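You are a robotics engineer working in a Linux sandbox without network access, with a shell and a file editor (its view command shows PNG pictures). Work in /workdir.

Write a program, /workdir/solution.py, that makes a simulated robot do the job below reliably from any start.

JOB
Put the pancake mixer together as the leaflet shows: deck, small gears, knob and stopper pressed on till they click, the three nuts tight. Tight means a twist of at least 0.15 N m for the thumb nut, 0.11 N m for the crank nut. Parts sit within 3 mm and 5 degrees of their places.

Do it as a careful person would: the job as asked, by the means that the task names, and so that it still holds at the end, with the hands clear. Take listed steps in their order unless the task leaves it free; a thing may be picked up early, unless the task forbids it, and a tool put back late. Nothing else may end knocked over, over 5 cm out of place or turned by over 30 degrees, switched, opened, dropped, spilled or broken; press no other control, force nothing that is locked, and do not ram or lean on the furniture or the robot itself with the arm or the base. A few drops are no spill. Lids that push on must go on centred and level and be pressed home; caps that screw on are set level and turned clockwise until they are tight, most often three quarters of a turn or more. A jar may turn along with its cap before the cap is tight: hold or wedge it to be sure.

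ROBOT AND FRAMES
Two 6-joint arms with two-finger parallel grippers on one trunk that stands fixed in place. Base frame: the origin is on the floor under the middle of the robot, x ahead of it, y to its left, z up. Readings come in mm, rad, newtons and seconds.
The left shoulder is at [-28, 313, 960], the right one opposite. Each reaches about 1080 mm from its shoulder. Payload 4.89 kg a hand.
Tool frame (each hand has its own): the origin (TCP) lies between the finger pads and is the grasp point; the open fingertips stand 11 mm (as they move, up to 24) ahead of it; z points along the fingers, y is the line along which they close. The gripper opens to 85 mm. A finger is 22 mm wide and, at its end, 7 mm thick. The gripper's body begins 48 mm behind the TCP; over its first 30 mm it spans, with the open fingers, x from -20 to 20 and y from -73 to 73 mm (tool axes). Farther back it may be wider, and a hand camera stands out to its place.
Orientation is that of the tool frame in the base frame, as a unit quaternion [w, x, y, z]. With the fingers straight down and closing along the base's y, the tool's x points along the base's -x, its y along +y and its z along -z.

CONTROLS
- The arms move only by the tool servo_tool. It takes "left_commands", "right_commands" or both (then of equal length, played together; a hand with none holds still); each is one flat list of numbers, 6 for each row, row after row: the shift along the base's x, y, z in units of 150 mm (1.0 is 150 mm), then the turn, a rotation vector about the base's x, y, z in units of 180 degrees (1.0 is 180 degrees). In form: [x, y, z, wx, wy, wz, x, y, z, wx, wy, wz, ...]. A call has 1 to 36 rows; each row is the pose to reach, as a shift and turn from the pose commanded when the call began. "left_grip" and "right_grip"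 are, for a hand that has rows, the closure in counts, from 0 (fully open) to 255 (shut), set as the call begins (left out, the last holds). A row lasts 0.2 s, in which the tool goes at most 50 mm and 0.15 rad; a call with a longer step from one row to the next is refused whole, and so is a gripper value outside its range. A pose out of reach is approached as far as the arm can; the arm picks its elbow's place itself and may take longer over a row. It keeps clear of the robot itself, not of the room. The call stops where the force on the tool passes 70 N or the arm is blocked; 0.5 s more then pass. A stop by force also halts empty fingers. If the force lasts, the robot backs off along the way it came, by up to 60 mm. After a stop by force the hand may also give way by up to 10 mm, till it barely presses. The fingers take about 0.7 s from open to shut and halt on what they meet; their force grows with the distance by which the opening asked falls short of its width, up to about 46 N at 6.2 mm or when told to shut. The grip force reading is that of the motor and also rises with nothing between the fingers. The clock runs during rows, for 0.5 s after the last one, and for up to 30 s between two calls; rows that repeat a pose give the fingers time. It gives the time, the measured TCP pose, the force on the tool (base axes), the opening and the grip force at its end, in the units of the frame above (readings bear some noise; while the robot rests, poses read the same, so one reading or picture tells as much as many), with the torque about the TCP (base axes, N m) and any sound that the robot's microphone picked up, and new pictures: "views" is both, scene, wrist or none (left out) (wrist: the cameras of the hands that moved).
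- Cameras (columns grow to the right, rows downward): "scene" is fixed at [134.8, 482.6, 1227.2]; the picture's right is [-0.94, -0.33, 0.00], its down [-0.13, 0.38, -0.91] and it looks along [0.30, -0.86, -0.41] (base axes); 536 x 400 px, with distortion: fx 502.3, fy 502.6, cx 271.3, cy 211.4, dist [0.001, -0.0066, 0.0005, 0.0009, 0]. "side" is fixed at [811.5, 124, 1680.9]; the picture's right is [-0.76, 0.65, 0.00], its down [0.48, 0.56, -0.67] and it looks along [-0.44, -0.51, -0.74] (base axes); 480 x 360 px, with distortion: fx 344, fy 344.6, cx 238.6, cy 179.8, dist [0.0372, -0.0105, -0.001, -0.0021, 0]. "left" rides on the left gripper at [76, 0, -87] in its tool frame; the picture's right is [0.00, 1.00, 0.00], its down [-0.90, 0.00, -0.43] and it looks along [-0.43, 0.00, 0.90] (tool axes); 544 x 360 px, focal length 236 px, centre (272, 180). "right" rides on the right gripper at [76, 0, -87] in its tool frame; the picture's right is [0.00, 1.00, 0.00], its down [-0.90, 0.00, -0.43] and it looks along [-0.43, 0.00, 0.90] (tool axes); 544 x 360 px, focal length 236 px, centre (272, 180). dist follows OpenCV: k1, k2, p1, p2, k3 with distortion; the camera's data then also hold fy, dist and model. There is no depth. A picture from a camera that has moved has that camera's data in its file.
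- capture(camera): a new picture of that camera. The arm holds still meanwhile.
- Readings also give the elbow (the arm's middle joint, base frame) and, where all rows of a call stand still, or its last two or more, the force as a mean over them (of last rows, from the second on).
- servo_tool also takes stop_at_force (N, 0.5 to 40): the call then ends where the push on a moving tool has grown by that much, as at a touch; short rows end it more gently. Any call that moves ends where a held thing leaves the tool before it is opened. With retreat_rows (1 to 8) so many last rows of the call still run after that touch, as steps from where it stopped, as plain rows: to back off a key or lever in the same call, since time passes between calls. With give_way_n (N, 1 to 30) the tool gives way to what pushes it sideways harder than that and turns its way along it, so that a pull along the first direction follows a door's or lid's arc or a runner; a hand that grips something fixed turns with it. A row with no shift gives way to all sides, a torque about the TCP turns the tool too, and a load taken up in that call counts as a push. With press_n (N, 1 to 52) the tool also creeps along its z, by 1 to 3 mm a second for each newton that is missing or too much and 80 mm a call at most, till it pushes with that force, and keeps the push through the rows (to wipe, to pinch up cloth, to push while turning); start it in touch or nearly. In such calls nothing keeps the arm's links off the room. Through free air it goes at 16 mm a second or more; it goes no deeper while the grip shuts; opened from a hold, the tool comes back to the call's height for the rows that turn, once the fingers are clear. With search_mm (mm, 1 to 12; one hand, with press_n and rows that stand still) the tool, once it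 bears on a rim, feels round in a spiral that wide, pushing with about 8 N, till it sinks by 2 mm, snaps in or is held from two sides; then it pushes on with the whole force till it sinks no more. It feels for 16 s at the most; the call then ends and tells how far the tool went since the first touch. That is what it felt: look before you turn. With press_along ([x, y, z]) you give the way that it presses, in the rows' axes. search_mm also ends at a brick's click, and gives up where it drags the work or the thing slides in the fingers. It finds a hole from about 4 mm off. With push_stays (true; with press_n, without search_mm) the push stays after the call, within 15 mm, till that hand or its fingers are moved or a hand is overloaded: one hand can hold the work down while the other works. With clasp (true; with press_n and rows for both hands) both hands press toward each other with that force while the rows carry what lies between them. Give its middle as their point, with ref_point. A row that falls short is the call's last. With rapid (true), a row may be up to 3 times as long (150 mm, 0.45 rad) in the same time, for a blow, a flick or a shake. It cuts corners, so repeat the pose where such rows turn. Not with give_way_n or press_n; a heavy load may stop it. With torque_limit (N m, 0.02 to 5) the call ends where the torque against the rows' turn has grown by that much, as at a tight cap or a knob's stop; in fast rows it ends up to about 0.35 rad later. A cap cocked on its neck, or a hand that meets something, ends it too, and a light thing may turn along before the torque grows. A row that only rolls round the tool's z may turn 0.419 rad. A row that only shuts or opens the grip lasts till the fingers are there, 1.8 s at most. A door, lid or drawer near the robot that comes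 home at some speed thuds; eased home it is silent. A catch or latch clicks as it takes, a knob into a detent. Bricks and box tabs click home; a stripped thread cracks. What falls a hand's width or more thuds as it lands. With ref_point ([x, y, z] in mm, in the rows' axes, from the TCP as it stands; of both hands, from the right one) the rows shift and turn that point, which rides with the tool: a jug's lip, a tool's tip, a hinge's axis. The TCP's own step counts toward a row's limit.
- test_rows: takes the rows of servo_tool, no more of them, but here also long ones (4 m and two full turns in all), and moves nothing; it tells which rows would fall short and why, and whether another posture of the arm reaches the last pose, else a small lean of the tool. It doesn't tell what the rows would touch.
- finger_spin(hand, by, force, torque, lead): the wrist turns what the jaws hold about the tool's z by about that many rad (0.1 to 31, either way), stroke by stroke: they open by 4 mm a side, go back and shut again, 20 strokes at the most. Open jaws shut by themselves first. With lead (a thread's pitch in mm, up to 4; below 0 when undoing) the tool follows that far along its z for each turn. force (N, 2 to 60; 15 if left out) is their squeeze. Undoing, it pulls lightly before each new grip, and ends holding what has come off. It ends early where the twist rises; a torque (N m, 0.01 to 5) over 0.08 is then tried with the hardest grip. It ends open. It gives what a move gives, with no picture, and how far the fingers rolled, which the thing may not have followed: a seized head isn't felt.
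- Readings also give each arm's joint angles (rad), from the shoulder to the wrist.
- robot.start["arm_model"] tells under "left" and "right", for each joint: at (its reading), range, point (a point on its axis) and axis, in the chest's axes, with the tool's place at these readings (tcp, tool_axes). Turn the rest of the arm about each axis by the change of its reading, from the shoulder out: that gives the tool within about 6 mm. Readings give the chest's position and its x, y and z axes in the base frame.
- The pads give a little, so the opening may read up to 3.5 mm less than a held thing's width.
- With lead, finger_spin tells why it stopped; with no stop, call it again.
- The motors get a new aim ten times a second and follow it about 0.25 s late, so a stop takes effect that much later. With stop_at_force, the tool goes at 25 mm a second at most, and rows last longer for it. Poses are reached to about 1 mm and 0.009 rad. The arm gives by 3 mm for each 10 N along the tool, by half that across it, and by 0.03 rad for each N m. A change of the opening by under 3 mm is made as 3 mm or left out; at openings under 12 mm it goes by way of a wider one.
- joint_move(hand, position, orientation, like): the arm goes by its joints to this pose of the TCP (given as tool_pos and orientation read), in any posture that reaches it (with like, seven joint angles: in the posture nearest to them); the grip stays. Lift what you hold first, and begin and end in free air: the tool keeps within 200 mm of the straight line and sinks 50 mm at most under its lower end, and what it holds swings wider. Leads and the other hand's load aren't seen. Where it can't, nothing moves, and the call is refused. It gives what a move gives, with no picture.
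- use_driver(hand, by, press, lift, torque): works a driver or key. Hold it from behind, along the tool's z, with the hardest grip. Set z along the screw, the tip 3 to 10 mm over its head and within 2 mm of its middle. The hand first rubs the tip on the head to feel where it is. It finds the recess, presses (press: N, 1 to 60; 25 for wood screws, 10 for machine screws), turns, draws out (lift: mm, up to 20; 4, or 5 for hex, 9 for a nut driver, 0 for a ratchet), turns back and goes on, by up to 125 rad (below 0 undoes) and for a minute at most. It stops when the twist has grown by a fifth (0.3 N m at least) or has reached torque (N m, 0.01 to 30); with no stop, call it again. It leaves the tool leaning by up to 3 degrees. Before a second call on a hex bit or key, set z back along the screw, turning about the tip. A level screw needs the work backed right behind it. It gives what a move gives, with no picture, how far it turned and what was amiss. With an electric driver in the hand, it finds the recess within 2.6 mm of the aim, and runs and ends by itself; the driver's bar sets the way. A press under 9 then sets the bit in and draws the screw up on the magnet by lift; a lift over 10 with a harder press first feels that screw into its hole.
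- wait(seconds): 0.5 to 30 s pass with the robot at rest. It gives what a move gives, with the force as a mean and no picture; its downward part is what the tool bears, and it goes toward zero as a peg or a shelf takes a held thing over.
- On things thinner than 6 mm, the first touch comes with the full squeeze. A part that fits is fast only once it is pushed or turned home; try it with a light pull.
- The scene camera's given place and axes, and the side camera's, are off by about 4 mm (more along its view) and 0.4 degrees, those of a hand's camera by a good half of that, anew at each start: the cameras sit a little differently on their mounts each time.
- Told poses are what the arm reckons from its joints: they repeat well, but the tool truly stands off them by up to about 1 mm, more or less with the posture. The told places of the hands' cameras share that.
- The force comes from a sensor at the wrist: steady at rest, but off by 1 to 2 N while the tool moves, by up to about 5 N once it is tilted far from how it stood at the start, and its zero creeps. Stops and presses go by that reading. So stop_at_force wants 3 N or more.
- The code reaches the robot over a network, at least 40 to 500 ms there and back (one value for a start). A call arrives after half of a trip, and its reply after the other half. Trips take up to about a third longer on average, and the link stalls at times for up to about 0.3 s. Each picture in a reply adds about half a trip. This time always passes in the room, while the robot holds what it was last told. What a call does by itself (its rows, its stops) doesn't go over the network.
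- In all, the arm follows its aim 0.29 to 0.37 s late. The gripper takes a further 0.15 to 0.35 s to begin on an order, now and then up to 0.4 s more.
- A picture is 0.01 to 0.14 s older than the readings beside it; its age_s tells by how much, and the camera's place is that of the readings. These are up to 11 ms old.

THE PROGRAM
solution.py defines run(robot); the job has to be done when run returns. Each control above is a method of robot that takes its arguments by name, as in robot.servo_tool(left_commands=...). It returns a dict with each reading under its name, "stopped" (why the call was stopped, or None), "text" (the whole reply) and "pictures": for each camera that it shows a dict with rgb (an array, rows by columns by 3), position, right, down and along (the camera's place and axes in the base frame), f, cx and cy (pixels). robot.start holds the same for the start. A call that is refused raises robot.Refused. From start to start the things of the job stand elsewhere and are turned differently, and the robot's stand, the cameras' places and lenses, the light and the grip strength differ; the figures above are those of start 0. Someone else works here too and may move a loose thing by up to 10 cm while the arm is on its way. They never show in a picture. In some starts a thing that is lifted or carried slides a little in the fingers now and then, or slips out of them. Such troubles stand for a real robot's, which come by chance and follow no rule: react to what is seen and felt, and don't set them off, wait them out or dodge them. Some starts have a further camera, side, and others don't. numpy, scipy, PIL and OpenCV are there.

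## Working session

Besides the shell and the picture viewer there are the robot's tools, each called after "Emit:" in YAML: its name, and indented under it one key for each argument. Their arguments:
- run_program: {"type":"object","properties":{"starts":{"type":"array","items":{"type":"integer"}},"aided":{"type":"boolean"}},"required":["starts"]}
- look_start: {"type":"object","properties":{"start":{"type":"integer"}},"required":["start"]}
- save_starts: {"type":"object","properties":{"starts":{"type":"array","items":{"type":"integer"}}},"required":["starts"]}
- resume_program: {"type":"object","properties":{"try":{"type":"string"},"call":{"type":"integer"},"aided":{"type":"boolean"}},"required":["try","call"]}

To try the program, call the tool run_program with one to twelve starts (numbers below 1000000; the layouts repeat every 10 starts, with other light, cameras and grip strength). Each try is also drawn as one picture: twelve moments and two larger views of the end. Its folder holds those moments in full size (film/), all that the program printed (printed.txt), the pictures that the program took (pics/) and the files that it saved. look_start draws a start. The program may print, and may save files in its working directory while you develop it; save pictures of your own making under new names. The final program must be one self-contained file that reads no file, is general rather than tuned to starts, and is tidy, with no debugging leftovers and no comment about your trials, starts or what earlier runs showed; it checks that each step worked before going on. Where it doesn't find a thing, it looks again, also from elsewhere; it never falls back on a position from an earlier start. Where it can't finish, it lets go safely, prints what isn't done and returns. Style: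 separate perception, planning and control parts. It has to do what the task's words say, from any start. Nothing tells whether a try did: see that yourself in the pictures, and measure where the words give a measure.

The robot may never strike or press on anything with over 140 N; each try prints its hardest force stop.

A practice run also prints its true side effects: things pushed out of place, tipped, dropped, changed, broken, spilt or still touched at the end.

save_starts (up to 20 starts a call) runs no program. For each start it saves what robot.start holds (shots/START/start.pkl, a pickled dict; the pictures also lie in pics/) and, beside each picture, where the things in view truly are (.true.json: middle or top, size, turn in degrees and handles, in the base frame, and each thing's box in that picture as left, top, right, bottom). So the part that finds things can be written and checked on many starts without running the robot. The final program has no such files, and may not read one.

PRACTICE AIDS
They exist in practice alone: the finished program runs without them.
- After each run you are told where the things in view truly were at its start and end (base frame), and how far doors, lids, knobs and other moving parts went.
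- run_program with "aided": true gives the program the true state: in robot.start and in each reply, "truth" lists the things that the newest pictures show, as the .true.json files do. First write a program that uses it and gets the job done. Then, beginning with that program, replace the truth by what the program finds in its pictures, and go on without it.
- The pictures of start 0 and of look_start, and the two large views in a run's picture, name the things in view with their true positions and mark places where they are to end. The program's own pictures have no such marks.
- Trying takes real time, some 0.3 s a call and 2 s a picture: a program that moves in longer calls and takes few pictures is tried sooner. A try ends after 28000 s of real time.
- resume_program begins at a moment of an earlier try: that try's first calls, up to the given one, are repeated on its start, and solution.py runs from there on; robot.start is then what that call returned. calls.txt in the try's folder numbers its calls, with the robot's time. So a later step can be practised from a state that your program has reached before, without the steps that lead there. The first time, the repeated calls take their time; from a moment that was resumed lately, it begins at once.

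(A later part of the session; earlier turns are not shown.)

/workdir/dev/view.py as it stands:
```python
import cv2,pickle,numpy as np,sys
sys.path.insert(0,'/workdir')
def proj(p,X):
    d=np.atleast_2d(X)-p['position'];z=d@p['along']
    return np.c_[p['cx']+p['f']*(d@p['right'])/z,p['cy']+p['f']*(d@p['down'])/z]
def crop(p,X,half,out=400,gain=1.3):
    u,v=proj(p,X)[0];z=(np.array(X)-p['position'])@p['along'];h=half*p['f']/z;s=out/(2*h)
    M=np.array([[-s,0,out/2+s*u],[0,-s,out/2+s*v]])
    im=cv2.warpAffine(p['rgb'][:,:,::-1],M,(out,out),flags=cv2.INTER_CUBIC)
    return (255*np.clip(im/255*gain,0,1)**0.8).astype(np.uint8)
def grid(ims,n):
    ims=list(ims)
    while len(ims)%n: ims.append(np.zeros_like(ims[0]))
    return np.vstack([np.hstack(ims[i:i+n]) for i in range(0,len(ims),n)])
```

View /workdir/runs/018_start31/film.png

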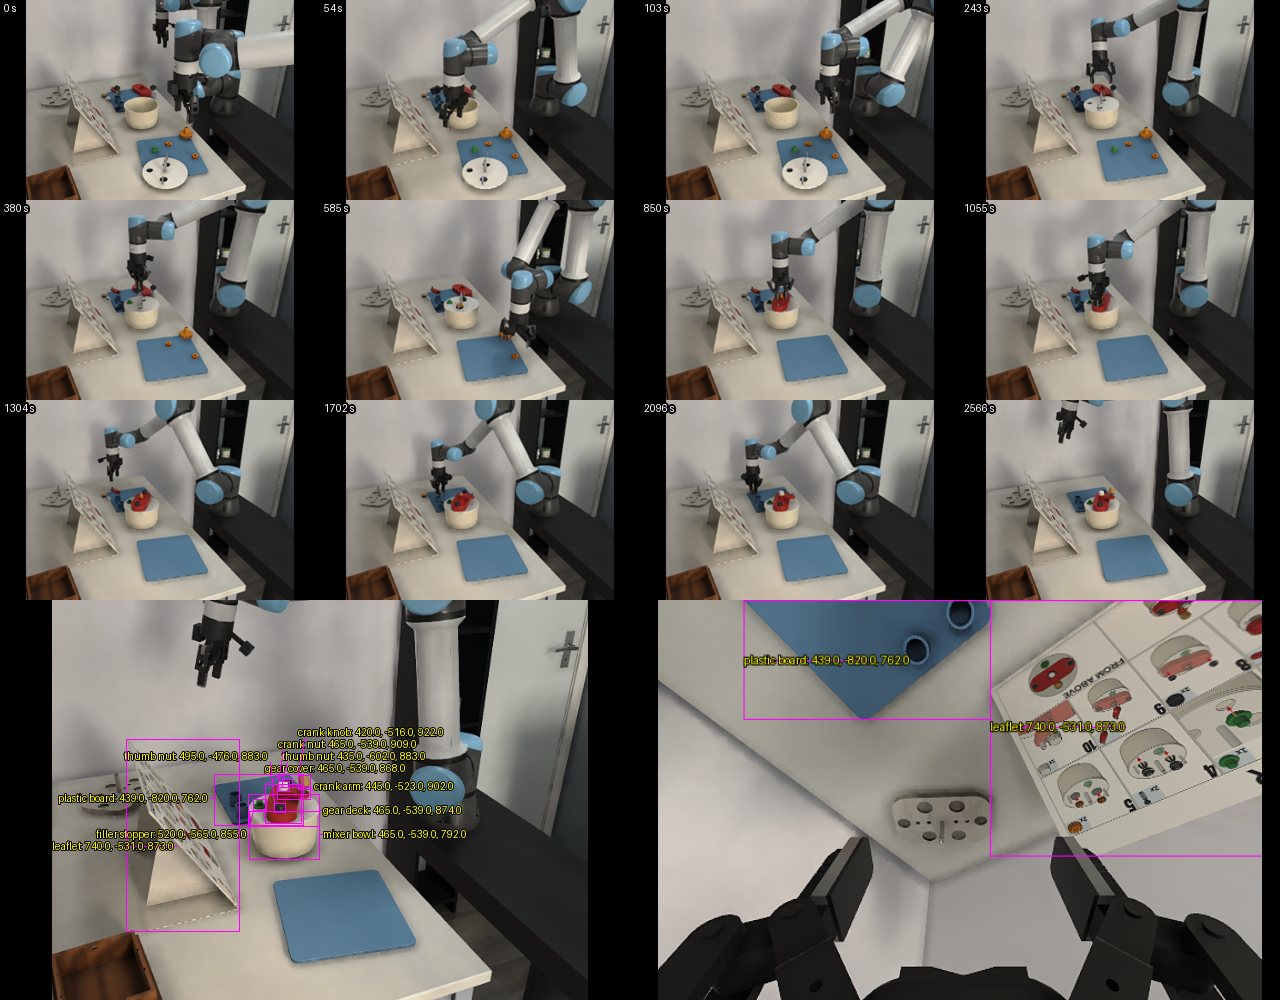

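```bash
cd /workdir; cat src/42_scene.py src/26_room.py src/17_steps.py src/15_parts.py
```

```text
class Scene:
    """All that is known to stand on or near the table."""
    ARM_RADIUS = 58.0
    CLUTTER_BEHIND, CLUTTER_HEIGHT = 85.0, 190.0

    def __init__(self):
        self.things, self.leaflet, self.row, self.idle_arm = [], None, None, np.zeros((0, 3))
        self.unexplored = 100.0

    def of(self, kind, fitted=None):
        return [thing for thing in self.things if thing.kind is kind and fitted in (None, thing.fitted)]

    def but(self, *things):
        return [thing for thing in self.things if thing not in things]

    def leaflet_distance(self, points):
        if self.leaflet is None:
            return np.full(points.shape[:-1], np.inf)
        x, y, z = np.moveaxis(apply(inverse(self.leaflet), points), -1, 0)
        front = z * np.sin(LEAFLET_LEAN) - y * np.cos(LEAFLET_LEAN)
        return np.max([front, np.abs(x) - LEAFLET_HALF, z - LEAFLET_HEIGHT], 0) - 4

    def room_distance(self, points):
        """The distance from the table with its unexplored layer, the leaflet and the idle arm."""
        found = np.minimum(points[..., 2] - TABLE - self.unexplored, self.leaflet_distance(points))
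        if len(self.idle_arm) and points[..., 1].max() > self.idle_arm[:, 1].min() - 200:
            found = np.minimum(found, np.linalg.norm(points[..., None, :] - self.idle_arm, axis=-1).min(-1) - 100)
        return found

    def clutter_distance(self, points):
        """The distance from the strip beside the leaflet, where things stand that are not part of the job."""
        if self.leaflet is None:
            return np.full(points.shape[:-1], np.inf)
        depth = (points - self.leaflet[:3, 3]) @ self.row[:3, 1]
        return np.maximum(self.CLUTTER_BEHIND - depth, points[..., 2] - TABLE - self.CLUTTER_HEIGHT)

    def gaps(self, points, skip=(), enough=30.0):
        """How far the points are from each thing that comes nearer than enough."""
        for thing in self.but(*skip):
            local = apply(inverse(thing.pose), points)
            near = np.all(np.abs(local - thing.shape.middle) < thing.shape.half_size + enough, axis=1)
            if near.any():
                yield thing, thing.shape.distance(local[near]).min()

    def clearance(self, points, skip=(), enough=30.0):
        """The least distance of the points from everything but the things to skip."""
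        return min([self.room_distance(points).min(), enough] + [gap for _, gap in self.gaps(points, skip, enough)])

    def may_hold_parts(self, points):
        """Which places lie near the boards and in front of the leaflet."""
        x, y, _ = np.moveaxis(apply(inverse(self.leaflet), points), -1, 0)
        near = np.min([board.distance(points) for board in self.of(BOARD)], axis=0) < 260
        return near & ((np.abs(x) > LEAFLET_HALF) | (y < 10)) & (self.clutter_distance(points) > -40)

    def assembly(self):
        return [thing for thing in self.things if thing.fitted]

    def move_assembly(self, base, placed):
        """Moves all that is fitted together, so that its base comes to the pose."""
        pivot = base.pose[:3, 3]
        twist = np.r_[placed[:3, 3] - pivot, turn_between(base.pose, placed)]
        for thing in self.assembly():
            thing.pose = twisted(thing.pose, pivot, twist)


class Planner:
    """Chooses poses and routes for the right hand that are within reach and clear of the scene."""

    def __init__(self, kinematics, scene):
        self.kinematics, self.scene = kinematics, scene

    def body_room(self, tool, opening, skip=()):
        """The room that the arm and the hand's body have, beyond a margin."""
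        reachable, links = self.kinematics.solve(tool)
        if not reachable:
            return -np.inf
        scene, hand = self.scene, apply(tool, gripper_points(round(opening))[1])
        arm = min(scene.clearance(links, skip, 110), scene.clutter_distance(links).min()) - scene.ARM_RADIUS
        return min(arm - 8, scene.clearance(hand, skip, 40) - 4, scene.clutter_distance(hand).min())

    def room(self, tool, openings, load=None):
        """The room that arm, fingers and load have, at any of the openings and even if the load slides."""
        points = [gripper_points(round(opening))[0] for opening in openings]
        if load:
            points += [apply(shifted(load.held, slide * EZ), load.kind.shape.skin) for slide in (0, load.slack)]
        return min(self.body_room(tool, max(openings)), self.scene.clearance(apply(tool, np.vstack(points))))

    def raised(self, tool, height):
        """The pose lifted to a height, and drawn in towards the robot if need be to stay within reach."""
        inward = unit(np.r_[(self.kinematics.base - tool[:3, 3])[:2], 0])
        for pull in (0, 20, -20, 45, -45, 80, 120, 180):
            above = shifted(tool, max(height - tool[2, 3], 0) * EZ + pull * inward)
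            if self.kinematics.solve(above)[0]:
                break
        return above

    def route(self, start, goal, openings, load=None):
        """The legs of the lowest clear way from start to goal, each a list of poses one servo row apart."""
        def room_along(begin, leg):
            between = [shifted(b, (a[:3, 3] - b[:3, 3]) / 2) for a, b in zip([begin] + leg, leg)]
            return min(self.room(tool, openings, load) for tool in leg + between)

        at_start, at_goal = (min(self.room(tool, openings, load), 12) - 3 for tool in (start, goal))
        straight = self.kinematics.path(start, goal)
        if room_along(start, straight) > 18:
            return [straight]
        for height in np.arange(max(start[2, 3], goal[2, 3]), TABLE + 460, 25):
            stops = [start, self.raised(start, height), self.raised(goal, height), goal]
            legs = [self.kinematics.path(a, b) for a, b in zip(stops, stops[1:])]
            if all(room_along(stops[i], legs[i]) >= need for i, need in ((1, 18), (2, at_goal), (0, at_start))):
                return [leg for a, leg in zip(stops, legs) if not np.allclose(a, leg[-1], atol=1e-3)]
        raise Trouble("there is no clear way for the arm")

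    def viewpoints(self, mount, now, target, distance, count, spread=12.0, leans=(0.0, 0.35, 0.7), skip=()):
        """Tool poses from which the camera sees the target from different sides, in a handy order."""
        kinematics = self.kinematics
        outward = np.arctan2(*(target - kinematics.base)[1::-1])
        probes = target + spread * np.vstack([EZ * 0, EX, -EX, EY, -EY])
        screens = [thing for thing in self.scene.but(*skip) if thing.kind is not BOARD and thing.distance(target) < 200]
        options = []
        for lean, side, roll, more in itertools.product(leans, (0, 1.6, -1.6), np.arange(-2.7, 2.8, 0.45), (0, 45, 100)):
            if lean or not side:
                direction, position = np.sin(lean) * heading(outward + side) - np.cos(lean) * EZ, target
                for _ in range(3):
                    tool = kinematics.tool(position, direction, roll)
                    position = target - tool[:3, :3] @ apply(mount, (0, -0.06 * distance, distance + more))
                options.append((0.004 * more + 0.25 * lean + 0.02 * abs(roll), kinematics.tool(position, direction, roll)))
        costs, tools = (np.array(column) for column in zip(*options))
        eyes = (tools @ mount)[:, :3, 3]
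        rays = unit(eyes - target)
        costs += np.where(kinematics.solve(tools)[0], 2 * np.maximum(angle(rays, EZ) - 0.75, 0), np.inf)
        chosen, apart, checked = [], np.full(len(tools), 0.8), set()
        while len(chosen) < count and np.isfinite(costs).any():
            best = np.argmin(costs - apart)
            if best in checked:
                chosen.append(tools[best])
                costs[best], apart = np.inf, np.minimum(apart, angle(rays, rays[best]))
            elif self.room(tools[best], [OPEN]) < 20:
                costs[best] = np.inf
            else:
                costs[best] += np.any([thing.hides(probes, eyes[best]) for thing in screens] or [[0]], 0).mean()
                checked.add(best)
        chosen.sort(key=kinematics.roll)
        if chosen and abs(kinematics.roll(now) - kinematics.roll(chosen[0])) > abs(kinematics.roll(now) - kinematics.roll(chosen[-1])):
            chosen.reverse()
        return chosen

# ======================================================================================
# Perception: what stands on the table
# ======================================================================================

UPRIGHT = stiffness(np.eye(3), (20, 20, 0.05), (1e-4, 1e-4, 1))
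LEAFLET_HALF, LEAFLET_HEIGHT, LEAFLET_LEAN = 210.0, 265.0, rad(29.5)
LEAFLET = Kind("leaflet", Shape([rod(-1, 0, 1, spread=(209, 151))], period=2 * np.pi, spacing=10), "pale")
LEAFLET_FACE = pose(rotation=turn(EX * (np.pi / 2 - LEAFLET_LEAN))) @ level((0, 152, 0))
LEAFLET_RED_DRAWINGS = np.array([(-40, 58), (115, 58), (-84, 150)])


def edge_quality(thing, views, others=()):
    """How well the thing's edges show in the views, from 0 to 1."""
    edges = [(view, *visible_edges(thing, view, others)) for view in views]
    weights = [edge_terms(thing.pose, *entry, 2)[2] for entry in edges if len(entry[1])]
    return np.concatenate(weights + [np.zeros(8)]).mean()


def find_boards(views):
    """The two blue boards."""
    sheet, boards = top_view(3), []
    blue = sheet.mean(views, [view.layers["blue"] for view in views], 9)
    joined = cv2.morphologyEx(np.uint8(blue > 0.5), cv2.MORPH_OPEN, np.ones((3, 3)))
    _, labels, stats, _ = cv2.connectedComponentsWithStats(cv2.dilate(joined, np.ones((15, 15))))
    for label in 1 + np.argsort(-stats[1:, cv2.CC_STAT_AREA])[:4]:
        middle, size, turned = cv2.minAreaRect(cv2.findNonZero(np.uint8(labels == label) * joined))
        if 210 < min(size) * sheet.step and max(size) * sheet.step < 320:
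            guesses = [Thing(BOARD, level(sheet.points(middle), rad(turned + extra))) for extra in (0, 90)]
            fits = [refine(guess, views, reaches=(9, 5, 3), prior=UPRIGHT) for guess in guesses]
            boards.append(max(fits, key=lambda board: edge_quality(board, views)))
    return boards[:2]


def find_bowl(views, boards):
    sheet = top_view(4, np.mean([board.place for board in boards], axis=0), (300, 300))
    cream = sheet.mean(views, [view.layers["cream"] for view in views], 70)
    place, response = sheet.peak(sheet.circles(views, 85, 105, 4) * (0.3 + sheet.disc_mean(cream, 75)))
    return refine(Thing(BOWL, level(place)), views, reaches=(6, 4, 2), prior=UPRIGHT)


def find_cups(views, boards):
    """The two cups that one of the boards carries."""
    pairs = [[refine(Thing(CUP, board.pose @ level((0, 0, 0), yaw) @ level(place)), views, reaches=(3, 2), prior=UPRIGHT)
              for place in CUP_PLACES] for board in boards for yaw in (0, np.pi)]
    return max(pairs, key=lambda pair: sum(edge_quality(cup, views) for cup in pair))


def find_leaflet(views, row):
    """The frame at the middle of the leaflet's lower edge, with y to its back; found by its red drawings."""
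    across, up = LEAFLET_RED_DRAWINGS.T
    drawings = np.c_[across, up * np.sin(LEAFLET_LEAN), up * np.cos(LEAFLET_LEAN)]
    reds = [cv2.GaussianBlur(view.layers["red"], (0, 0), 6) - cv2.GaussianBlur(view.layers["red"], (0, 0), 20)
            for view in views]
    feet = apply(row, grid(np.arange(-160, 161, 4), np.arange(70, 340, 4), [0]))
    best = (-np.inf, None)
    for yaw in yaw_of(row) + rad(np.arange(-24, 25, 2)):
        points = feet[:, None] + drawings @ turn(EZ * yaw).T
        match = sum(sample(red * view.free, view.project(points)).sum(1) for view, red in zip(views, reds))
        best = max(best, (match.max(), level(feet[match.argmax()], yaw)), key=lambda entry: entry[0])
    return best[1]


def refine_leaflet(leaflet, views):
    """The leaflet's frame, put right by the sheet's outline."""
    fits = [refine(Thing(LEAFLET, leaflet @ level((x, 0, 0), yaw) @ LEAFLET_FACE), views, reaches=(10, 7, 4, 3), prior=UPRIGHT)
            for x in (-14, 0, 14) for yaw in (0, 0.06)]
    return max(fits, key=lambda fit: edge_quality(fit, views)).pose @ inverse(LEAFLET_FACE)


def row_frame(boards, bowl, base):
    """The frame at the bowl whose x runs along the row of boards and whose y points away from the robot."""
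    along = np.mean([wrap(yaw_of(board.pose) - yaw_of(boards[0].pose), np.pi / 2) for board in boards])
    line = boards[1].place - boards[0].place
    bearing = np.arctan2(line[1], line[0])
    yaw = bearing + wrap(yaw_of(boards[0].pose) + along - bearing, np.pi / 2)
    if heading(yaw + np.pi / 2) @ (bowl.place - base) < 0:
        yaw += np.pi
    return level(bowl.pose[:3, 3], yaw)


class Backdrop:
    """Tells where a picture shows the room or the leaflet, against which dull colours mean nothing."""

    def __init__(self, views, row, leaflet):
        self.table = top_view(5, row[:3, 3], (800, 800))
        top = np.uint8(self.table.mean(views, [np.maximum(v.layers["white"], v.layers["blue"]) for v in views]) > 0.5)
        top = cv2.morphologyEx(top, cv2.MORPH_OPEN, np.ones((3, 3)))
        top = cv2.morphologyEx(top, cv2.MORPH_CLOSE, cv2.getStructuringElement(cv2.MORPH_ELLIPSE, (19, 19)))
        outline = max(cv2.findContours(top, cv2.RETR_EXTERNAL, cv2.CHAIN_APPROX_SIMPLE)[0], key=cv2.contourArea)
        self.top = cv2.erode(cv2.fillPoly(0 * top, [outline], 1), np.ones((3, 3)))
        self.leaflet = Sheet(leaflet @ LEAFLET_FACE, (-230, 230), (-167, 167), 5)

    def mark(self, view):
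        view.layers["room"] = 1 - self.table.as_seen(view, self.top)
        view.layers["leaflet"] = self.leaflet.as_seen(view, np.ones(self.leaflet.size[::-1]))
        return view


@dataclass(frozen=True, eq=False)
class Step:
    """One part's way into the mixer. Its seat is given in the frame of the thing that it goes on.

    It is lowered from `entry` above the seat, and has found its hole or peg once it is no higher than `caught`.
    Then it is pressed with the `forces` in turn, till it clicks if it `clicks`, or turned to the `twist` (N m).
    """
    kind: Kind
    on: Kind
    seat: np.ndarray
    entry: float
    caught: float
    forces: tuple = (8,)
    clicks: bool = False
    twist: float = 0.0
    yaws: tuple = tuple(rad(np.arange(0, 360, 15)))


STEPS = (
    Step(DECK, BOWL, level((0, 0, 97.5)), 8, 5, (15, 30, 45), clicks=True),
    Step(STOPPER, DECK, level((0, -60, 5)), 7, 4.5, (15, 30, 45), clicks=True),
    *(Step(BEATER, DECK, level((x, 0, -75)), 87, 10, (8, 14)) for x in (42, -42)),
    *(Step(SMALL_GEAR, DECK, level((x, 0, 20.5)), 11, 6, (15, 30), clicks=True) for x in (42, -42)),
    Step(LARGE_GEAR, DECK, level((0, 0, 12.5)), 61, 4),
    Step(COVER, DECK, level((0, 0, 12.5)), 61, 4, yaws=(0, np.pi)),
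    *(Step(THUMB_NUT, DECK, level((x, 0, 37.7)), 11, 8.2, (), twist=0.22) for x in (70, -70)),
    Step(CRANK, DECK, level((0, 0, 49.7), np.pi / 2), 24, 4, yaws=(0,)),
    Step(CRANK_NUT, DECK, level((0, 0, 63)), 11, 8.2, (), twist=0.175),
    Step(KNOB, CRANK, level((55, 0, 12)), 16, 11, (15, 30), clicks=True),
)

# ======================================================================================
# The things of the job
# ======================================================================================

TABLE = 740.0
BOARD_TOP = TABLE + 8.7


@dataclass(frozen=True)
class Band:
    """A place where the pads can close on a part. `across` is the bearing of the closing line, if it matters."""
    height: float
    width: float
    at: tuple = (0, 0)
    across: float = None


@dataclass(frozen=True, eq=False)
class Kind:
    """A sort of thing. `leans` are the tilts (degrees) from which a search for its pose begins.

    It is fitted with the pads on its first band and the fingertips at the height `tips`.
    """
    name: str
    shape: Shape
    colour: str
    count: int = 1
    leans: tuple = tuple(range(0, 181, 18))
    bands: tuple = ()
    tips: float = 0.0


BOARD = Kind("board", Shape([rod(0, 9, 14, spread=(121, 111))], period=np.pi, spacing=12), "blue")
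CUP = Kind("cup", Shape([rod(0, 36, 18.2)], [rod(3, 36, 14)], spacing=2.5), "blue")
CUP_PLACES = ((-100, 90, 9), (-25, 90, 9))
BOWL = Kind("bowl", Shape([Lathe(((0, 72), (101, 85), (101.01, 87), (105, 87)))], [Lathe(((4, 70), (105, 81)))],
                          spacing=6), "cream")
DECK = Kind("deck",
            Shape([steps((0, 8, 80), (8, 12, 87)), steps((12, 62, 6), (62, 73, 3), coloured=False),
                   rod(12, 48, 3, at=(70, 0), coloured=False), rod(12, 48, 3, at=(-70, 0), coloured=False)],
                  [rod(8, 12, 14.6, at=(42, 0)), rod(8, 12, 14.6, at=(-42, 0)), rod(8, 12, 12.6, at=(0, -60))],
                  period=2 * np.pi, spacing=4),
            "pale", leans=(0,), bands=(Band(30, 12),), tips=15)
STOPPER = Kind("stopper", Shape([steps((0, 7.4, 12.2), (7.4, 10, 16), (10, 23, 8))]),
               "green", bands=(Band(17, 16), Band(8.5, 32)), tips=11.5)
BEATER = Kind("beater",
              Shape([steps((78, 87, 14), (87, 94.5, 17.9), (94.5, 106, 5)),
                     Lathe(((0, 8), (6, 12), (60, 12), (72, 3), (78, 3)), coloured=False, airy=True)], spacing=2.5),
              "dark", 2, leans=(0, 84), bands=(Band(101, 10), Band(90.5, 35.6), Band(48, 25)), tips=96.5)
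SMALL_GEAR = Kind("small gear", Shape([rod(0, 12.3, 14, teeth=12)], [rod(0, 12.3, 5)], period=rad(30), spacing=1.5),
                  "orange", 2, leans=tuple(range(0, 91, 18)), bands=(Band(6.5, 23), Band(9.5, 23)), tips=2)
LARGE_GEAR = Kind("large gear",
                  Shape([rod(0, 8, 11), rod(8, 19.8, 32, teeth=30), steps((19.8, 37.3, 11), (37.3, 50, 9))], [rod(0, 50, 6.2)],
                        period=rad(12)),
                  "orange", bands=(Band(30, 22), Band(13, 59)), tips=22)
COVER = Kind("cover",
             Shape([rod(0, 24.7, 38, spread=(46, 0)), rod(24.7, 36.4, 17)],
                   [rod(0, 22, 35, spread=(46, 0)), rod(22, 36.4, 11.4), rod(22, 24.7, 3.5, at=(70, 0)),
                    rod(22, 24.7, 3.5, at=(-70, 0))], period=np.pi, spacing=4),
             "red", leans=(0, 12, 180), bands=(Band(31, 34), Band(14, 76, across=np.pi / 2)), tips=25.5)
THUMB_NUT = Kind("thumb nut", Shape([rod(0, 4, 8), Lathe(((4, 11.9), (13.7, 11.9), (16, 11.1)))], [rod(0, 10, 3)], spacing=1.5),
                 "dark", 2, bands=(Band(10, 24),), tips=4.5)
CRANK = Kind("crank arm",
             Shape([rod(0, 12, 15, to=(55, 0), taper=-4.5), rod(12, 28, 4.9, at=(55, 0), coloured=False)],
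                   [rod(0, 12, 9.3)], period=2 * np.pi, spacing=2.5),
             "red", leans=(0, 22, 85, 160),
             bands=(Band(6, 30, across=np.pi / 2), Band(6, 26, (25, 0), np.pi / 2), Band(21, 10, (55, 0))), tips=1.5)
CRANK_NUT = Kind("crank nut", Shape([Lathe(((0, 13.4), (3, 13.4), (4.5, 12.2), (13.7, 12.1), (16, 11.2)))], [rod(0, 10, 3)], spacing=1.5),
                 "pale", bands=(Band(10, 24),), tips=4.5)
KNOB = Kind("knob", Shape([Lathe(((0, 9.9), (8, 12.3), (20, 13.5), (25, 12.8), (29.7, 11.1)))], [rod(0, 16, 5)], spacing=1.5),
            "tan", bands=(Band(19, 26.5),), tips=10)
LARGEST_FIRST = (DECK, COVER, LARGE_GEAR, CRANK, BEATER, KNOB, STOPPER, SMALL_GEAR, THUMB_NUT, CRANK_NUT)


@dataclass(eq=False)
class Thing:
    kind: Kind
    pose: np.ndarray
    fitted: bool = False

    @property
    def shape(self):
        return self.kind.shape

    @property
    def place(self):
        return apply(self.pose, self.shape.core)

    def distance(self, points):
        return self.shape.distance(apply(inverse(self.pose), points))

    def hides(self, points, eye):
        back = inverse(self.pose)
        return self.shape.hides(apply(back, points), apply(back, eye), depth=0.0)
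```

```bash
cd /workdir; cat src/20_fit.py src/28_recognise.py
```

```text
# ======================================================================================
# Perception: pictures and the fitting of shapes to them
# ======================================================================================


def sample(image, pixels):
    """Bilinear samples of an image at an array of (column, row) places."""
    if not pixels.size:
        return np.zeros(pixels.shape[:-1] + image.shape[2:], np.float32)
    flat = pixels.reshape(len(pixels), -1, 2).astype(np.float32)
    values = cv2.remap(image, flat[..., 0], flat[..., 1], cv2.INTER_LINEAR, borderMode=cv2.BORDER_REPLICATE)
    return values.reshape(pixels.shape[:-1] + image.shape[2:])


class Lens:
    """A pinhole camera at a pose whose axes are the picture's right, its down and the way it looks."""

    def __init__(self, camera, focal, centre):
        self.camera, self.focal, self.centre = camera, focal, np.array(centre, float)

    @property
    def eye(self):
        return self.camera[:3, 3]

    def depth(self, points):
        return (points - self.eye) @ self.camera[:3, 2]

    def project(self, points):
        local = (points - self.eye) @ self.camera[:3, :3]
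        return self.centre + self.focal * local[..., :2] / np.maximum(local[..., 2:], 1.0)

    def rays(self, pixels):
        flat = (np.asarray(pixels, float) - self.centre) / self.focal
        return unit(np.concatenate([flat, np.ones_like(flat[..., :1])], -1)) @ self.camera[:3, :3].T

    def at_height(self, pixels, height):
        rays = self.rays(pixels)
        return self.eye + rays * ((height - self.eye[2]) / np.minimum(rays[..., 2:], -1e-3))


class View(Lens):
    """A picture of the hand camera. `free` marks the pixels that the gripper does not cover."""

    def __init__(self, rgb, tool, mount, focal, centre, free):
        super().__init__(tool @ mount, focal, centre)
        self.tool, self.layers = tool, {}
        self.image = cv2.GaussianBlur(rgb.astype(np.float32), (0, 0), 0.6)
        self.free = free.astype(np.float32)
        self.free[:3] = self.free[-3:] = self.free[:, :3] = self.free[:, -3:] = 0
        self.floor = 0.25 * np.percentile(self.image, 80)

    def shows(self, points):
        return sample(self.free, self.project(points)) > 0.99

    def trace(self, points, tangents):
        """Where edge points fall in the picture, and the directions across the edge there."""
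        pixels = self.project(points)
        along = unit(self.project(points + 0.1 * tangents) - pixels)
        return pixels, np.c_[-along[:, 1], along[:, 0]]

    def find_edges(self, pixels, normals, reach):
        """For each place: how far along its normal the nearest clear edge lies, and that edge's contrast."""
        across = np.arange(-reach - 1.0, reach + 1.01, 0.5)
        sideways = np.array([-0.7, 0.0, 0.7])[:, None, None] * np.c_[normals[:, 1], -normals[:, 0]][:, None, None]
        lines = pixels[:, None, None] + across[:, None] * normals[:, None, None] + sideways
        profile = sample(self.image, lines).mean(1)
        slope = np.linalg.norm(profile[:, 2:] - profile[:, :-2], axis=-1)
        contrast = slope / (profile[:, 1:-1].mean(-1) + self.floor)
        peaks = (slope[:, 1:-1] >= slope[:, :-2]) & (slope[:, 1:-1] > slope[:, 2:])
        merit = peaks * np.sqrt(contrast[:, 1:-1]) * np.exp(-0.5 * (across[2:-2] / (0.8 * reach)) ** 2)
        best, rows = merit.argmax(1) + 1, np.arange(len(pixels))
        before, peak, after = (slope[rows, best + k] for k in (-1, 0, 1))
        offset = across[1:-1][best] + 0.25 * (before - after) / np.minimum(before - 2 * peak + after, -1e-6)
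        found = merit.max(1) > 0
        return np.where(found, offset, 0.0), np.where(found, contrast[rows, best], 0.0)


def visible_edges(thing, view, others=()):
    """The thing's edge points and tangents that show in the view, in the thing's frame."""
    points, tangents = thing.shape.edges(apply(inverse(thing.pose), view.eye))
    world = apply(thing.pose, points)
    seen = view.shows(world) & (view.depth(world) > 20)
    for other in others:
        seen[seen] = ~other.hides(world[seen], view.eye)
    return points[seen], tangents[seen]


def edge_terms(placed, view, points, tangents, reach):
    """Edge points in the world, their offsets in pixels, their weights, and how a shift moves them."""
    world = apply(placed, points)
    pixels, normals = view.trace(world, tangents @ placed[:3, :3].T)
    offsets, contrast = view.find_edges(pixels, normals, reach)
    weights = np.clip((contrast - 0.015) / 0.1, 0, 1) / (1 + (offsets / (0.3 * reach)) ** 2)
    flat = (pixels - view.centre) / view.focal
    gain = np.c_[normals, -np.sum(normals * flat, 1)] @ view.camera[:3, :3].T
    return world, offsets, weights, gain * (view.focal / view.depth(world))[:, None]


def twisted(placed, pivot, twist):
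    """The pose after a shift twist[:3] and a turn twist[3:] about the pivot."""
    rotation = turn(twist[3:])
    return pose(pivot + twist[:3] + rotation @ (placed[:3, 3] - pivot), rotation @ placed[:3, :3])


def stiffness(axes, shifts, turns):
    """A prior's information matrix, from its spreads along and about the given axes."""
    matrix = np.zeros((6, 6))
    matrix[:3, :3] = axes @ np.diag(np.power(shifts, -2.0)) @ axes.T
    matrix[3:, 3:] = axes @ np.diag(np.power(turns, -2.0)) @ axes.T
    return matrix


LOOSE = stiffness(np.eye(3), (20, 20, 20), (1, 1, 1))
SLIDING = stiffness(np.eye(3), (10, 10, 0.002), (2e-5, 2e-5, 0.2))


def refine(thing, views, others=(), reaches=(5, 3, 2), prior=LOOSE, pivot=None):
    """The thing, moved till its edges lie on those of the views. The prior holds it to where it was."""
    anchor = placed = thing.pose
    pivot = thing.shape.core if pivot is None else pivot
    for reach in reaches:
        edges = [(view, *visible_edges(Thing(thing.kind, placed), view, others)) for view in views]
        edges = [entry for entry in edges if len(entry[1]) > 5]
        for _ in range(3 if edges else 0):
            middle = apply(placed, pivot)
            world, offsets, weights, gain = (np.concatenate(column) for column in
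                                             zip(*(edge_terms(placed, *entry, reach) for entry in edges)))
            rows = np.c_[gain, np.cross(world - middle, gain)]
            drift = np.r_[middle - apply(anchor, pivot), turn_between(anchor, placed)]
            system = rows.T @ (rows * weights[:, None]) + prior + 0.05 * LOOSE
            if not thing.shape.period:
                system[3:, 3:] += 1e6 * np.outer(placed[:3, 2], placed[:3, 2])
            placed = twisted(placed, middle, np.linalg.solve(system, rows.T @ (weights * offsets) - prior @ drift))
    return Thing(thing.kind, placed)


class Compound:
    """Things that move as one, as a shape in the frame of the first. Those of the `telling` kinds give its edges."""

    def __init__(self, things, telling):
        self.core, self.period = things[0].shape.core, things[0].shape.period
        self.parts, self.telling = [Thing(thing.kind, inverse(things[0].pose) @ thing.pose) for thing in things], telling

    def edges(self, eye):
        lines = []
        for part in (part for part in self.parts if part.kind in self.telling):
            points, tangents = part.shape.edges(apply(inverse(part.pose), eye))
            points, seen = apply(part.pose, points), np.ones(len(points), bool)
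            for other in (other for other in self.parts if other is not part):
                seen[seen] = ~other.hides(points[seen], eye)
            lines.append((points[seen], tangents[seen] @ part.pose[:3, :3].T))
        return [np.vstack(column) for column in zip(*lines)]


class Tracing:
    """The edges of a thing just where one view shows them, as a shape by which it is found again in a like view."""

    def __init__(self, thing, view):
        self.core, self.period = thing.shape.core, thing.shape.period
        points, tangents = visible_edges(thing, view)
        world, offsets, weights, gain = edge_terms(thing.pose, view, points, tangents, 3)
        shown = apply(inverse(thing.pose), world + gain * (offsets / np.sum(gain ** 2, axis=1))[:, None])
        self.lines = shown[weights > 0.3], tangents[weights > 0.3]

    def edges(self, _):
        return self.lines

# ======================================================================================
# Perception: finding the parts
# ======================================================================================


def silhouette(lens, hulls, placed, size):
    mask = np.zeros(size, np.uint8)
    for hull in hulls:
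        corners = np.clip(lens.project(apply(placed, hull)), -2000, 2000)
        cv2.fillConvexPoly(mask, cv2.convexHull(np.int32(np.round(8 * corners))), 1, shift=3)
    return mask


def covered_by(things, view, margin=2):
    """The pixels of a view that these things fill."""
    mask = np.zeros(view.free.shape, np.uint8)
    for thing in things:
        if view.depth(thing.place) > 30:
            mask |= silhouette(view, thing.shape.hulls, thing.pose, mask.shape)
    return cv2.dilate(mask, np.ones((2 * margin + 1,) * 2)).astype(np.float32)


def evidence(kind, view, known):
    """For each pixel: 1 where it has the kind's colour, -1 where it has not, 0 where that tells nothing."""
    layer = view.layers[kind.colour]
    rivals = [thing for thing in known if thing.kind is not BOARD and thing.kind.colour in LOOK_ALIKES[kind.colour]]
    signed = 2 * layer - 1
    if kind.colour == "pale":
        boards = [thing for thing in known if thing.kind is BOARD]
        on_blue = cv2.erode(covered_by(boards, view, 0), np.ones((5, 5)))
        signed = np.minimum(signed, on_blue)
        if kind is CRANK_NUT:
            rims = covered_by(boards, view) - on_blue
            busy = cv2.morphologyEx(view.layers["edges"] * (1 - rims), cv2.MORPH_CLOSE, np.ones((7, 7)))
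            signed = np.where(on_blue > 0, signed, np.minimum(2 * layer - 1, 1.2 * busy - 0.2))
    doubt = np.max([covered_by(rivals, view)] + [view.layers[name] for name in BACKDROPS.get(kind.colour, ())], axis=0)
    return np.minimum(signed, 1 - 1.2 * doubt) * view.free


BACKDROPS = {"dark": ("room",), "pale": ("room", "leaflet")}
LOOK_ALIKES = {"red": ("red",), "green": (), "orange": ("orange", "tan"), "tan": ("orange", "cream"),
               "dark": ("dark", "pale", "red", "orange"), "pale": ("pale", "dark", "blue", "cream", "red", "orange", "tan", "green")}


def likely_places(kind, views, known, sheet, allowed, floors, count):
    """The places where the views agree best on the kind's colour."""
    layers = [np.maximum(evidence(kind, view, known), 0) for view in views]
    core, radius = kind.shape.core[2], kind.shape.core_radius
    heights = [floor - TABLE + h for floor in floors for h in ((core, 15) if core > 40 else (core,))]
    responses = []
    for height in heights:
        agreed = sheet.mean(views, layers, height) ** 2
        if kind is DECK:
            responses.append(0.3 * sheet.disc_mean(agreed, radius) + sheet.circles(views, 87, height + 6, 4))
        else:
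            responses.append(sheet.disc_mean(agreed, 0.7 * radius) - 0.5 * sheet.disc_mean(agreed, 2 * radius))
    response, levels = np.max(responses, 0) * allowed, np.argmax(responses, 0)
    cells, places = sheet.everywhere(), []
    while len(places) < count and response.max() > 0.04:
        row, column = np.unravel_index(response.argmax(), response.shape)
        places.append(sheet.points((column, row), heights[levels[row, column]]))
        response[np.linalg.norm(cells[..., :2] - places[-1][:2], axis=-1) < 1.3 * radius] = 0
    return places


class Window(Lens):
    """The evidence of one view around a place, on a scale that suits the part."""
    SIZE = 96

    def __init__(self, kind, view, place, known):
        scale = self.SIZE / (3 * kind.shape.core_radius + 36) * view.depth(place) / view.focal
        shift = self.SIZE / 2 - scale * view.project(place)
        super().__init__(view.camera, view.focal * scale, view.centre * scale + shift)
        self.evidence = cv2.warpAffine(evidence(kind, view, known), np.c_[scale * np.eye(2), shift], (self.SIZE,) * 2)

    def outline(self, thing):
        return silhouette(self, thing.shape.tinted, thing.pose, self.evidence.shape)


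def stances(kind):
    """The orientations from which a search for the part's pose begins."""
    period = kind.shape.period
    yaws = np.arange(0, period - 0.01, rad(15)) if period > 1 else [0.0]
    for lean in rad(kind.leans):
        count = max(1, int(round((36 if kind is BEATER else 20) * np.sin(lean))))
        for bearing, yaw in itertools.product(np.arange(count) * 2 * np.pi / count, yaws):
            yield turn(heading(bearing) * lean) @ turn(EZ * yaw)


def meeting_point(lenses, pixels, near):
    """Where the rays through one pixel of each lens meet."""
    system, pull = 0.01 * np.eye(3), 0.01 * near
    for lens, pixel in zip(lenses, pixels):
        across = np.eye(3) - np.outer(*[lens.rays(pixel)] * 2)
        system, pull = system + across, pull + across @ lens.eye
    return np.linalg.solve(system, pull)


def centroid(mask, otherwise):
    moments = cv2.moments(np.float32(mask))
    return np.array([moments["m10"], moments["m01"]]) / moments["m00"] if moments["m00"] > 3 else otherwise


def colour_match(thing, windows):
    """How well the thing's outline covers its colour: 1 at best, and less if that colour runs on around it."""
    inside = around = area = 0.0
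    for window in windows:
        mask = window.outline(thing)
        inside += np.sum(window.evidence * mask)
        around += np.sum(np.maximum(window.evidence, 0) * (cv2.dilate(mask, np.ones((13, 13))) - mask))
        area += mask.sum()
    return (inside - 0.7 * around) / max(area, 1)


def slide_onto_colour(thing, windows):
    """Shifts the thing, and turns it on the spot, for as long as its outline takes in more of its colour."""
    def score(placed):
        return sum(np.sum(window.evidence * window.outline(Thing(thing.kind, placed))) for window in windows)

    shape, placed = thing.shape, thing.pose
    best = score(placed)
    for size in (0.12, 0.05):
        for nudge in size * np.diag([shape.core_radius] * 3 + [1] * 3)[[0, 1, 2] + [5] * int(shape.period > 1)]:
            for twist in (nudge, -nudge):
                while (found := score(moved := twisted(placed, apply(placed, shape.core), twist))) > best + 1:
                    best, placed = found, moved
    return Thing(thing.kind, placed)


def outline_guesses(kind, windows, place, count):
    """The few poses, each turned differently, whose outlines suit the windows best."""
    for _ in range(4):
        blobs = []
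        for window in windows:
            disc = np.zeros(window.evidence.shape, np.float32)
            reach = 1.15 * kind.shape.core_radius * window.focal / window.depth(place)
            cv2.circle(disc, tuple(np.int32(np.round(window.project(place)))), int(reach), 1, -1)
            blobs.append(centroid(np.maximum(window.evidence, 0) * disc, window.project(place)))
        place = meeting_point(windows, blobs, place)
    guesses = []
    for rotation in stances(kind):
        thing = Thing(kind, pose(place - rotation @ kind.shape.core, rotation))
        errors = [blob - centroid(window.outline(thing), blob) for window, blob in zip(windows, blobs)]
        middle = meeting_point(windows, [window.project(place) + e for window, e in zip(windows, errors)], place)
        thing.pose = shifted(thing.pose, middle - place)
        guesses.append((sum(np.sum(window.evidence * window.outline(thing)) for window in windows), thing))
    ranked = [thing for _, thing in sorted(guesses, key=lambda guess: -guess[0])]
    upright = [thing for thing in ranked if tilt_of(thing.pose) < 0.01]
    return [slide_onto_colour(thing, windows) for thing in dict.fromkeys(upright[:2] + ranked[:count])]


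def levelled(thing, height):
    """The thing set upright, with its underside at the height."""
    rotation = swing(thing.pose[:3, 2], EZ) @ thing.pose[:3, :3]
    return Thing(thing.kind, pose(np.r_[(thing.place - rotation @ thing.shape.core)[:2], height], rotation))


def laid_down(beater, known):
    """The beater resting on its collar and on the end of its cage, whose wires show too poorly to tell its tilt."""
    along, collar = unit(beater.pose[:3, 2] * (1, 1, 0)), apply(beater.pose, (0, 0, 90.5))
    ends = np.array([collar, collar - 82 * along]) * (1, 1, 0) + (TABLE + 4) * EZ
    on_board = np.any([board.distance(ends) < 0 for board in known if board.kind is BOARD], axis=0)
    ends[:, 2] = np.where(on_board, BOARD_TOP, TABLE) + (17.9, 12.8)
    rotation = swing(EZ, ends[0] - ends[1])
    return Thing(BEATER, pose(ends[0] - rotation @ (0, 0, 90.5), rotation))


def with_best_phase(thing, views, others, **how):
    """Refines a gear from several turns of its teeth, and any other part as it is."""
    turns = np.arange(3) * thing.shape.period / 3 if 0 < thing.shape.period < 1 else [0.0]
    fits = [refine(Thing(thing.kind, thing.pose @ level((0, 0, 0), yaw)), views, others, **how) for yaw in turns]
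    return max(fits, key=lambda fit: edge_quality(fit, views, others)) if len(fits) > 1 else fits[0]


def gap_below(thing, known):
    """How far the thing floats above whatever could carry it; negative if it is sunk into something."""
    skin = apply(thing.pose, thing.shape.skin)
    carriers = [other for other in known if other.kind is BOARD or other.fitted and other.kind is not BOWL]
    return min([skin[:, 2].min() - TABLE] + [other.distance(skin).min() for other in carriers])


def views_of(place, views, known, count):
    """The nearest views that show a place."""
    point = np.reshape(place, (1, 3))
    clear = [view for view in views if view.shows(point)[0] and view.depth(place) > 50
             and not any(other.hides(point, view.eye)[0] for other in known if other.kind is not BOARD)]
    return sorted(clear, key=lambda view: np.linalg.norm(view.eye - place) ** 2 / view.depth(place))[:count]


def recognise(kind, place, views, known, floors):
    """The best pose of such a part near the place, and a merit that is about 1 or more for a true find."""
    views = views_of(place, views, known, 4)
    if len(views) < 2:
        return None, -np.inf
    windows = [Window(kind, view, place, known) for view in views]
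    others = [other for other in known if other.kind is not BOARD and other.distance(place) < 90]
    if kind is DECK:
        round_ones = [refine(Thing(kind, level(place - kind.shape.core, yaw)), views, reaches=(8, 5)) for yaw in (0, 2, 4)]
        start = max(round_ones, key=lambda thing: edge_quality(thing, views))
        turned = [Thing(kind, start.pose @ level((0, 0, 0), yaw)) for yaw in rad(np.arange(0, 360, 4))]
        guesses = sorted(turned, key=lambda thing: -edge_quality(thing, views[:2]))[:4]
    else:
        guesses = outline_guesses(kind, windows, place, 40 if kind.shape.radius < 20 else 12)
    fits = [with_best_phase(guess, views, others, reaches=(4, 3, 2)) for guess in guesses]
    merits = [edge_quality(fit, views, others) + colour_match(fit, windows) * 0.6
              - 0.03 * max(0, abs(gap_below(fit, known)) - 2.5) for fit in fits]
    for fit in [fits[index] for index in np.argsort(merits)[-3:]]:
        resting = [levelled(fit, floor) for floor in floors if tilt_of(fit.pose) < rad(12)]
        resting += [laid_down(fit, known)] if kind is BEATER and abs(fit.pose[2, 2]) < 0.3 else []
        for guess in (guess for guess in resting if abs(guess.place[2] - fit.place[2]) < 4.5):
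            fits.append(with_best_phase(guess, views, others, reaches=(3, 2), prior=UPRIGHT))
            merits.append(edge_quality(fits[-1], views, others) + colour_match(fits[-1], windows) * 0.6 + 0.1)
    best = fits[np.argmax(merits)]
    if kind is SMALL_GEAR and tilt_of(best.pose) > np.pi / 2:
        best.pose = best.pose @ pose((0, 0, kind.shape.height), turn(EX * np.pi))
    return best, max(merits)


def is_missing(thing, views, known):
    """Whether views that would show the thing show hardly any of its colour there."""
    windows = [Window(thing.kind, view, thing.place, known) for view in views_of(thing.place, views, known, 3)]
    shown = [np.sum(window.evidence * mask) / max(mask.sum(), 1) for window in windows for mask in [window.outline(thing)]]
    return bool(shown) and shown[-1] < -0.45


def slid_pose(load, view):
    """The load's pose in the tool frame. It is the known one unless another suits the view clearly better."""
    traced = Thing(replace(load.kind, shape=load.tracing), view.tool @ load.held)
    down = view.tool[:3, :3] @ (-view.tool[2, :3] * (1, 0, 1))
    prior = stiffness(view.tool[:3, :3], (1, 0.1, 2), (0.002, 0.1, 0.03))
    fits = [refine(Thing(traced.kind, shifted(traced.pose, by * down)), [view], (), (4, 3, 2), prior, load.pinched)
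            for by in np.arange(0, load.slack + 6, 2.5)]
    best = max(fits, key=lambda fit: edge_quality(fit, [view]))
    return inverse(view.tool) @ best.pose if edge_quality(best, [view]) > 1.15 * edge_quality(traced, [view]) else load.held
```

```bash
cd /workdir; cat dev/base.py; cat src/24_colour.py | sed -n 1,104p; sed -n 1,40p dev/t20.py; ls tmp | head -50
```

```text
import sys,pickle,glob,time;sys.path.insert(0,'/workdir/dev')
import view as V
for f in sorted(glob.glob('/workdir/src/*.py')): exec(compile(open(f).read(),f,'exec'))
np.set_printoptions(precision=2,suppress=True,linewidth=170)
NAMES={'mixer bowl':BOWL,'gear deck':DECK,'filler stopper':STOPPER,'wire beater':BEATER,'small gear':SMALL_GEAR,'large gear wheel':LARGE_GEAR,'gear cover':COVER,'thumb nut':THUMB_NUT,'crank arm':CRANK,'crank nut':CRANK_NUT,'crank knob':KNOB}
def load(s,calibrated=True,only=()):
    d=pickle.load(open(f'/workdir/data/d{s}.pkl' if isinstance(s,int) else s,'rb'));L=d['log'];cam=HandCamera()
    if calibrated: cam.mount=d['mount']
    w=white_of([cam.view(l['pic'],l['tool'],l['opening']) for l in L[:9]])
    return d,L,[paint(cam.view(l['pic'],l['tool'],l['opening']),w) if not only or l['name'] in only else None for l in L],cam
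def draw(things,v,c,half,out=330,img=None):
    u=v.project(c);s=out/(2*half*v.focal/v.depth(c))
    src=v.image[:,:,::-1]/(v.floor*4.6) if img is None else np.dstack([img]*3)
    im=cv2.warpAffine(src,np.array([[s,0,out/2-s*u[0]],[0,s,out/2-s*u[1]]]),(out,out),flags=cv2.INTER_CUBIC)
    im=(255*np.clip(im,0,1)**.7).astype(np.uint8)
    for t in things:
        p=visible_edges(t,v)[0]
        for q in (v.project(apply(t.pose,p)) if len(p) else []): cv2.circle(im,tuple(np.int32(np.clip(((q-u)*s+out/2)*8,-1e6,1e6))),7,(0,255,255),-1,cv2.LINE_AA,3)
    return im

# ======================================================================================
# Perception: colours and top views
# ======================================================================================


def ramp(value, low, high):
    return np.clip((value - low) / (high - low), 0, 1).astype(np.float32)


def white_of(views):
    """The colour that the white table has in this light."""
    shades = []
    for view in views:
        pixels = view.image[view.free > 0][::7]
        dimmest = pixels.min(1)
        low, high = np.percentile(dimmest, [80, 95])
        shades.append(np.median(pixels[(dimmest >= low) & (dimmest <= high)], axis=0))
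    return np.median(shades, axis=0).astype(np.float32)


def paint(view, white):
    """Gives the view its layers: for each colour how much each pixel has of it, and where edges are."""
    rgb = view.image / white + 0.025
    red, blue = np.log(rgb[..., 0] / rgb[..., 1]), np.log(rgb[..., 2] / rgb[..., 1])
    warmth, light = red - blue, rgb.mean(-1)
    neutral = ramp(np.abs(warmth), 0.36, 0.2) * ramp(np.abs(red + blue), 0.5, 0.3)
    warm = ramp(blue, -0.15, -0.3) * ramp(red, 0.05, 0.2) * ramp(red + blue, 0.45, 0.25)
    dx, dy = (cv2.Sobel(np.log(rgb + 0.15), cv2.CV_32F, *order, scale=0.125) for order in ((1, 0), (0, 1)))
    view.layers = {
        "blue": ramp(-warmth, 0.2, 0.4) * ramp(blue, 0.05, 0.15),
        "red": ramp(red, 0.3, 0.55) * ramp(red + blue, 0.25, 0.45),
        "green": ramp(red, -0.2, -0.4) * ramp(blue, -0.05, -0.25),
        "orange": warm * ramp(warmth, 0.5, 0.9),
        "tan": warm * ramp(warmth, 1.25, 1.0),
        "cream": ramp(warmth, 0.08, 0.16) * ramp(warmth, 0.55, 0.4) * ramp(light, 0.2, 0.35),
        "dark": neutral * ramp(light, 0.46, 0.32),
        "pale": neutral * ramp(light, 0.36, 0.5),
        "white": ramp(light, 0.6, 0.75),
        "edges": ramp(np.sqrt((dx ** 2 + dy ** 2).mean(-1)), 0.008, 0.03)}
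    return view


class Sheet:
    """A grid of square cells in a plane, on which the layers of several views can be compared."""

    def __init__(self, frame, xs, ys, step):
        self.frame, self.step = frame @ pose((xs[0], ys[0], 0)), step
        self.size = (int((xs[1] - xs[0]) / step) + 1, int((ys[1] - ys[0]) / step) + 1)

    def points(self, cells, height=0.0):
        cells = np.asarray(cells, float)
        return apply(self.frame, np.concatenate([cells * self.step, np.full(cells.shape[:-1] + (1,), height)], -1))

    def everywhere(self, height=0.0):
        return self.points(np.stack(np.meshgrid(*map(np.arange, self.size)), -1), height)

    def peak(self, response, height=0.0):
        _, value, _, cell = cv2.minMaxLoc(response)
        return self.points(cell, height), value

    def homography(self, view, height=0.0):
        plane = np.column_stack([self.frame[:3, :2] * self.step, self.points((0, 0), height) - view.eye])
        lens = np.array([[view.focal, 0, view.centre[0]], [0, view.focal, view.centre[1]], [0, 0, 1]])
        return lens @ view.camera[:3, :3].T @ plane

    def warp(self, view, layer, height=0.0):
        """A layer of the view, laid out on the sheet."""
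        return cv2.warpPerspective(layer, self.homography(view, height), self.size,
                                   flags=cv2.INTER_LINEAR | cv2.WARP_INVERSE_MAP)

    def as_seen(self, view, image):
        """An image on the sheet, as the view would show it."""
        return cv2.warpPerspective(np.float32(image), self.homography(view), view.free.shape[::-1])

    def mean(self, views, layers, height=0.0, weights=None):
        """The mean of one layer from each view; cells that few views show count for less."""
        weights = [view.free for view in views] if weights is None else weights
        total = sum(self.warp(view, layer * weight, height) for view, layer, weight in zip(views, layers, weights))
        return total / (0.3 + sum(self.warp(view, weight, height) for view, weight in zip(views, weights)))

    def disc_mean(self, image, radius):
        reach = int(radius / self.step)
        kernel = (np.hypot(*np.mgrid[-reach:reach + 1, -reach:reach + 1]) <= radius / self.step).astype(np.float32)
        return cv2.filter2D(image, -1, kernel / kernel.sum(), borderType=cv2.BORDER_CONSTANT)

    def circles(self, views, radius, height, slack):
        """How much of a circle's outline the views show around each cell."""
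        reach = int((radius + 3 * slack) / self.step)
        y, x = np.mgrid[-reach:reach + 1, -reach:reach + 1] * self.step
        ring = np.exp(-0.5 * ((np.hypot(x, y) - radius) / slack) ** 2 + 2j * np.arctan2(y, x))
        total, seen = 0j, 1.0
        for view in views:
            shown = cv2.erode(self.warp(view, view.free, height), np.ones((5, 5)))
            flat = self.warp(view, cv2.GaussianBlur(np.log(view.image[..., 0] + view.floor), (0, 0), 0.8), height)
            slope = cv2.Sobel(flat, cv2.CV_32F, 1, 0) + 1j * cv2.Sobel(flat, cv2.CV_32F, 0, 1)
            total, seen = total + shown * slope ** 2 / (np.abs(slope) ** 2 + 0.02), seen + shown
        ring /= np.abs(ring).sum()
        return sum(cv2.filter2D(np.float32(part(total / seen)), -1, np.float32(part(ring))) for part in (np.real, np.imag))


def top_view(step, around=(650, -300), reach=(650, 900)):
    xs, ys = ((middle - half, middle + half) for middle, half in zip(around, reach))
    return Sheet(level((0, 0, TABLE)), xs, ys, step)
exec(open('/workdir/dev/base.py').read())
KN={k.name:k for k in NAMES.values()};TN={v.name:k for k,v in NAMES.items()}
def rview(l):
    cam=HandCamera();cam.mount=l['mount'];return cam.view(dict(rgb=cv2.imdecode(l['png'],1),f=l['f'],cx=l['cx'],cy=l['cy']),l['tool'],l['opening'])
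if __name__=='__main__':
  for run in sys.argv[1:]:
    L=pickle.load(open(f'/workdir/runs/{run}/log.pkl','rb'))['log'][:260]
    for i,l in enumerate(L):
        if l['name']=='take' and i+1<len(L) and L[i+1]['load']:
            k=KN[L[i+1]['load'][0]];held=L[i+1]['load'][1];v=rview(l);ld=Load(k,k.bands[0],held);ld.tracing=Tracing(ld.at(v.tool),v);out=[]
            for m in L[i+1:]:
                if not m['load']: break
                v=rview(m);t0=time.time();h=slid_pose(ld,v);c=apply(v.tool@held,k.shape.middle)
                u=min([u for u in m['truth'] if u['name']==TN[k.name]],key=lambda u:np.linalg.norm(c-u['centre']))
                tk=replace(k,shape=ld.tracing)
                out.append('dz %.1f (true %.1f) rot %.1f q %.2f>%.2f'%((apply(v.tool@h,k.shape.middle)-c)[2],(u['centre']-c)[2],np.degrees(np.linalg.norm(turn_between(h,held))),edge_quality(Thing(tk,v.tool@held),[v]),edge_quality(Thing(tk,v.tool@h),[v])))
            print(run[-2:],l['n'],k.name,len(ld.tracing.lines[0]),' | '.join(out))
a.png
a.py
a.txt
b.png
b.txt
m0.png
m1.png
mini.py
o1
o2
p.sh
scene0.pkl
scene1.pkl
scene2.pkl
scene3.pkl
scene4.pkl
scene5.pkl
scene6.pkl
scene7.pkl
scene8.pkl
scene9.pkl
sol_014.py
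tops.png
```

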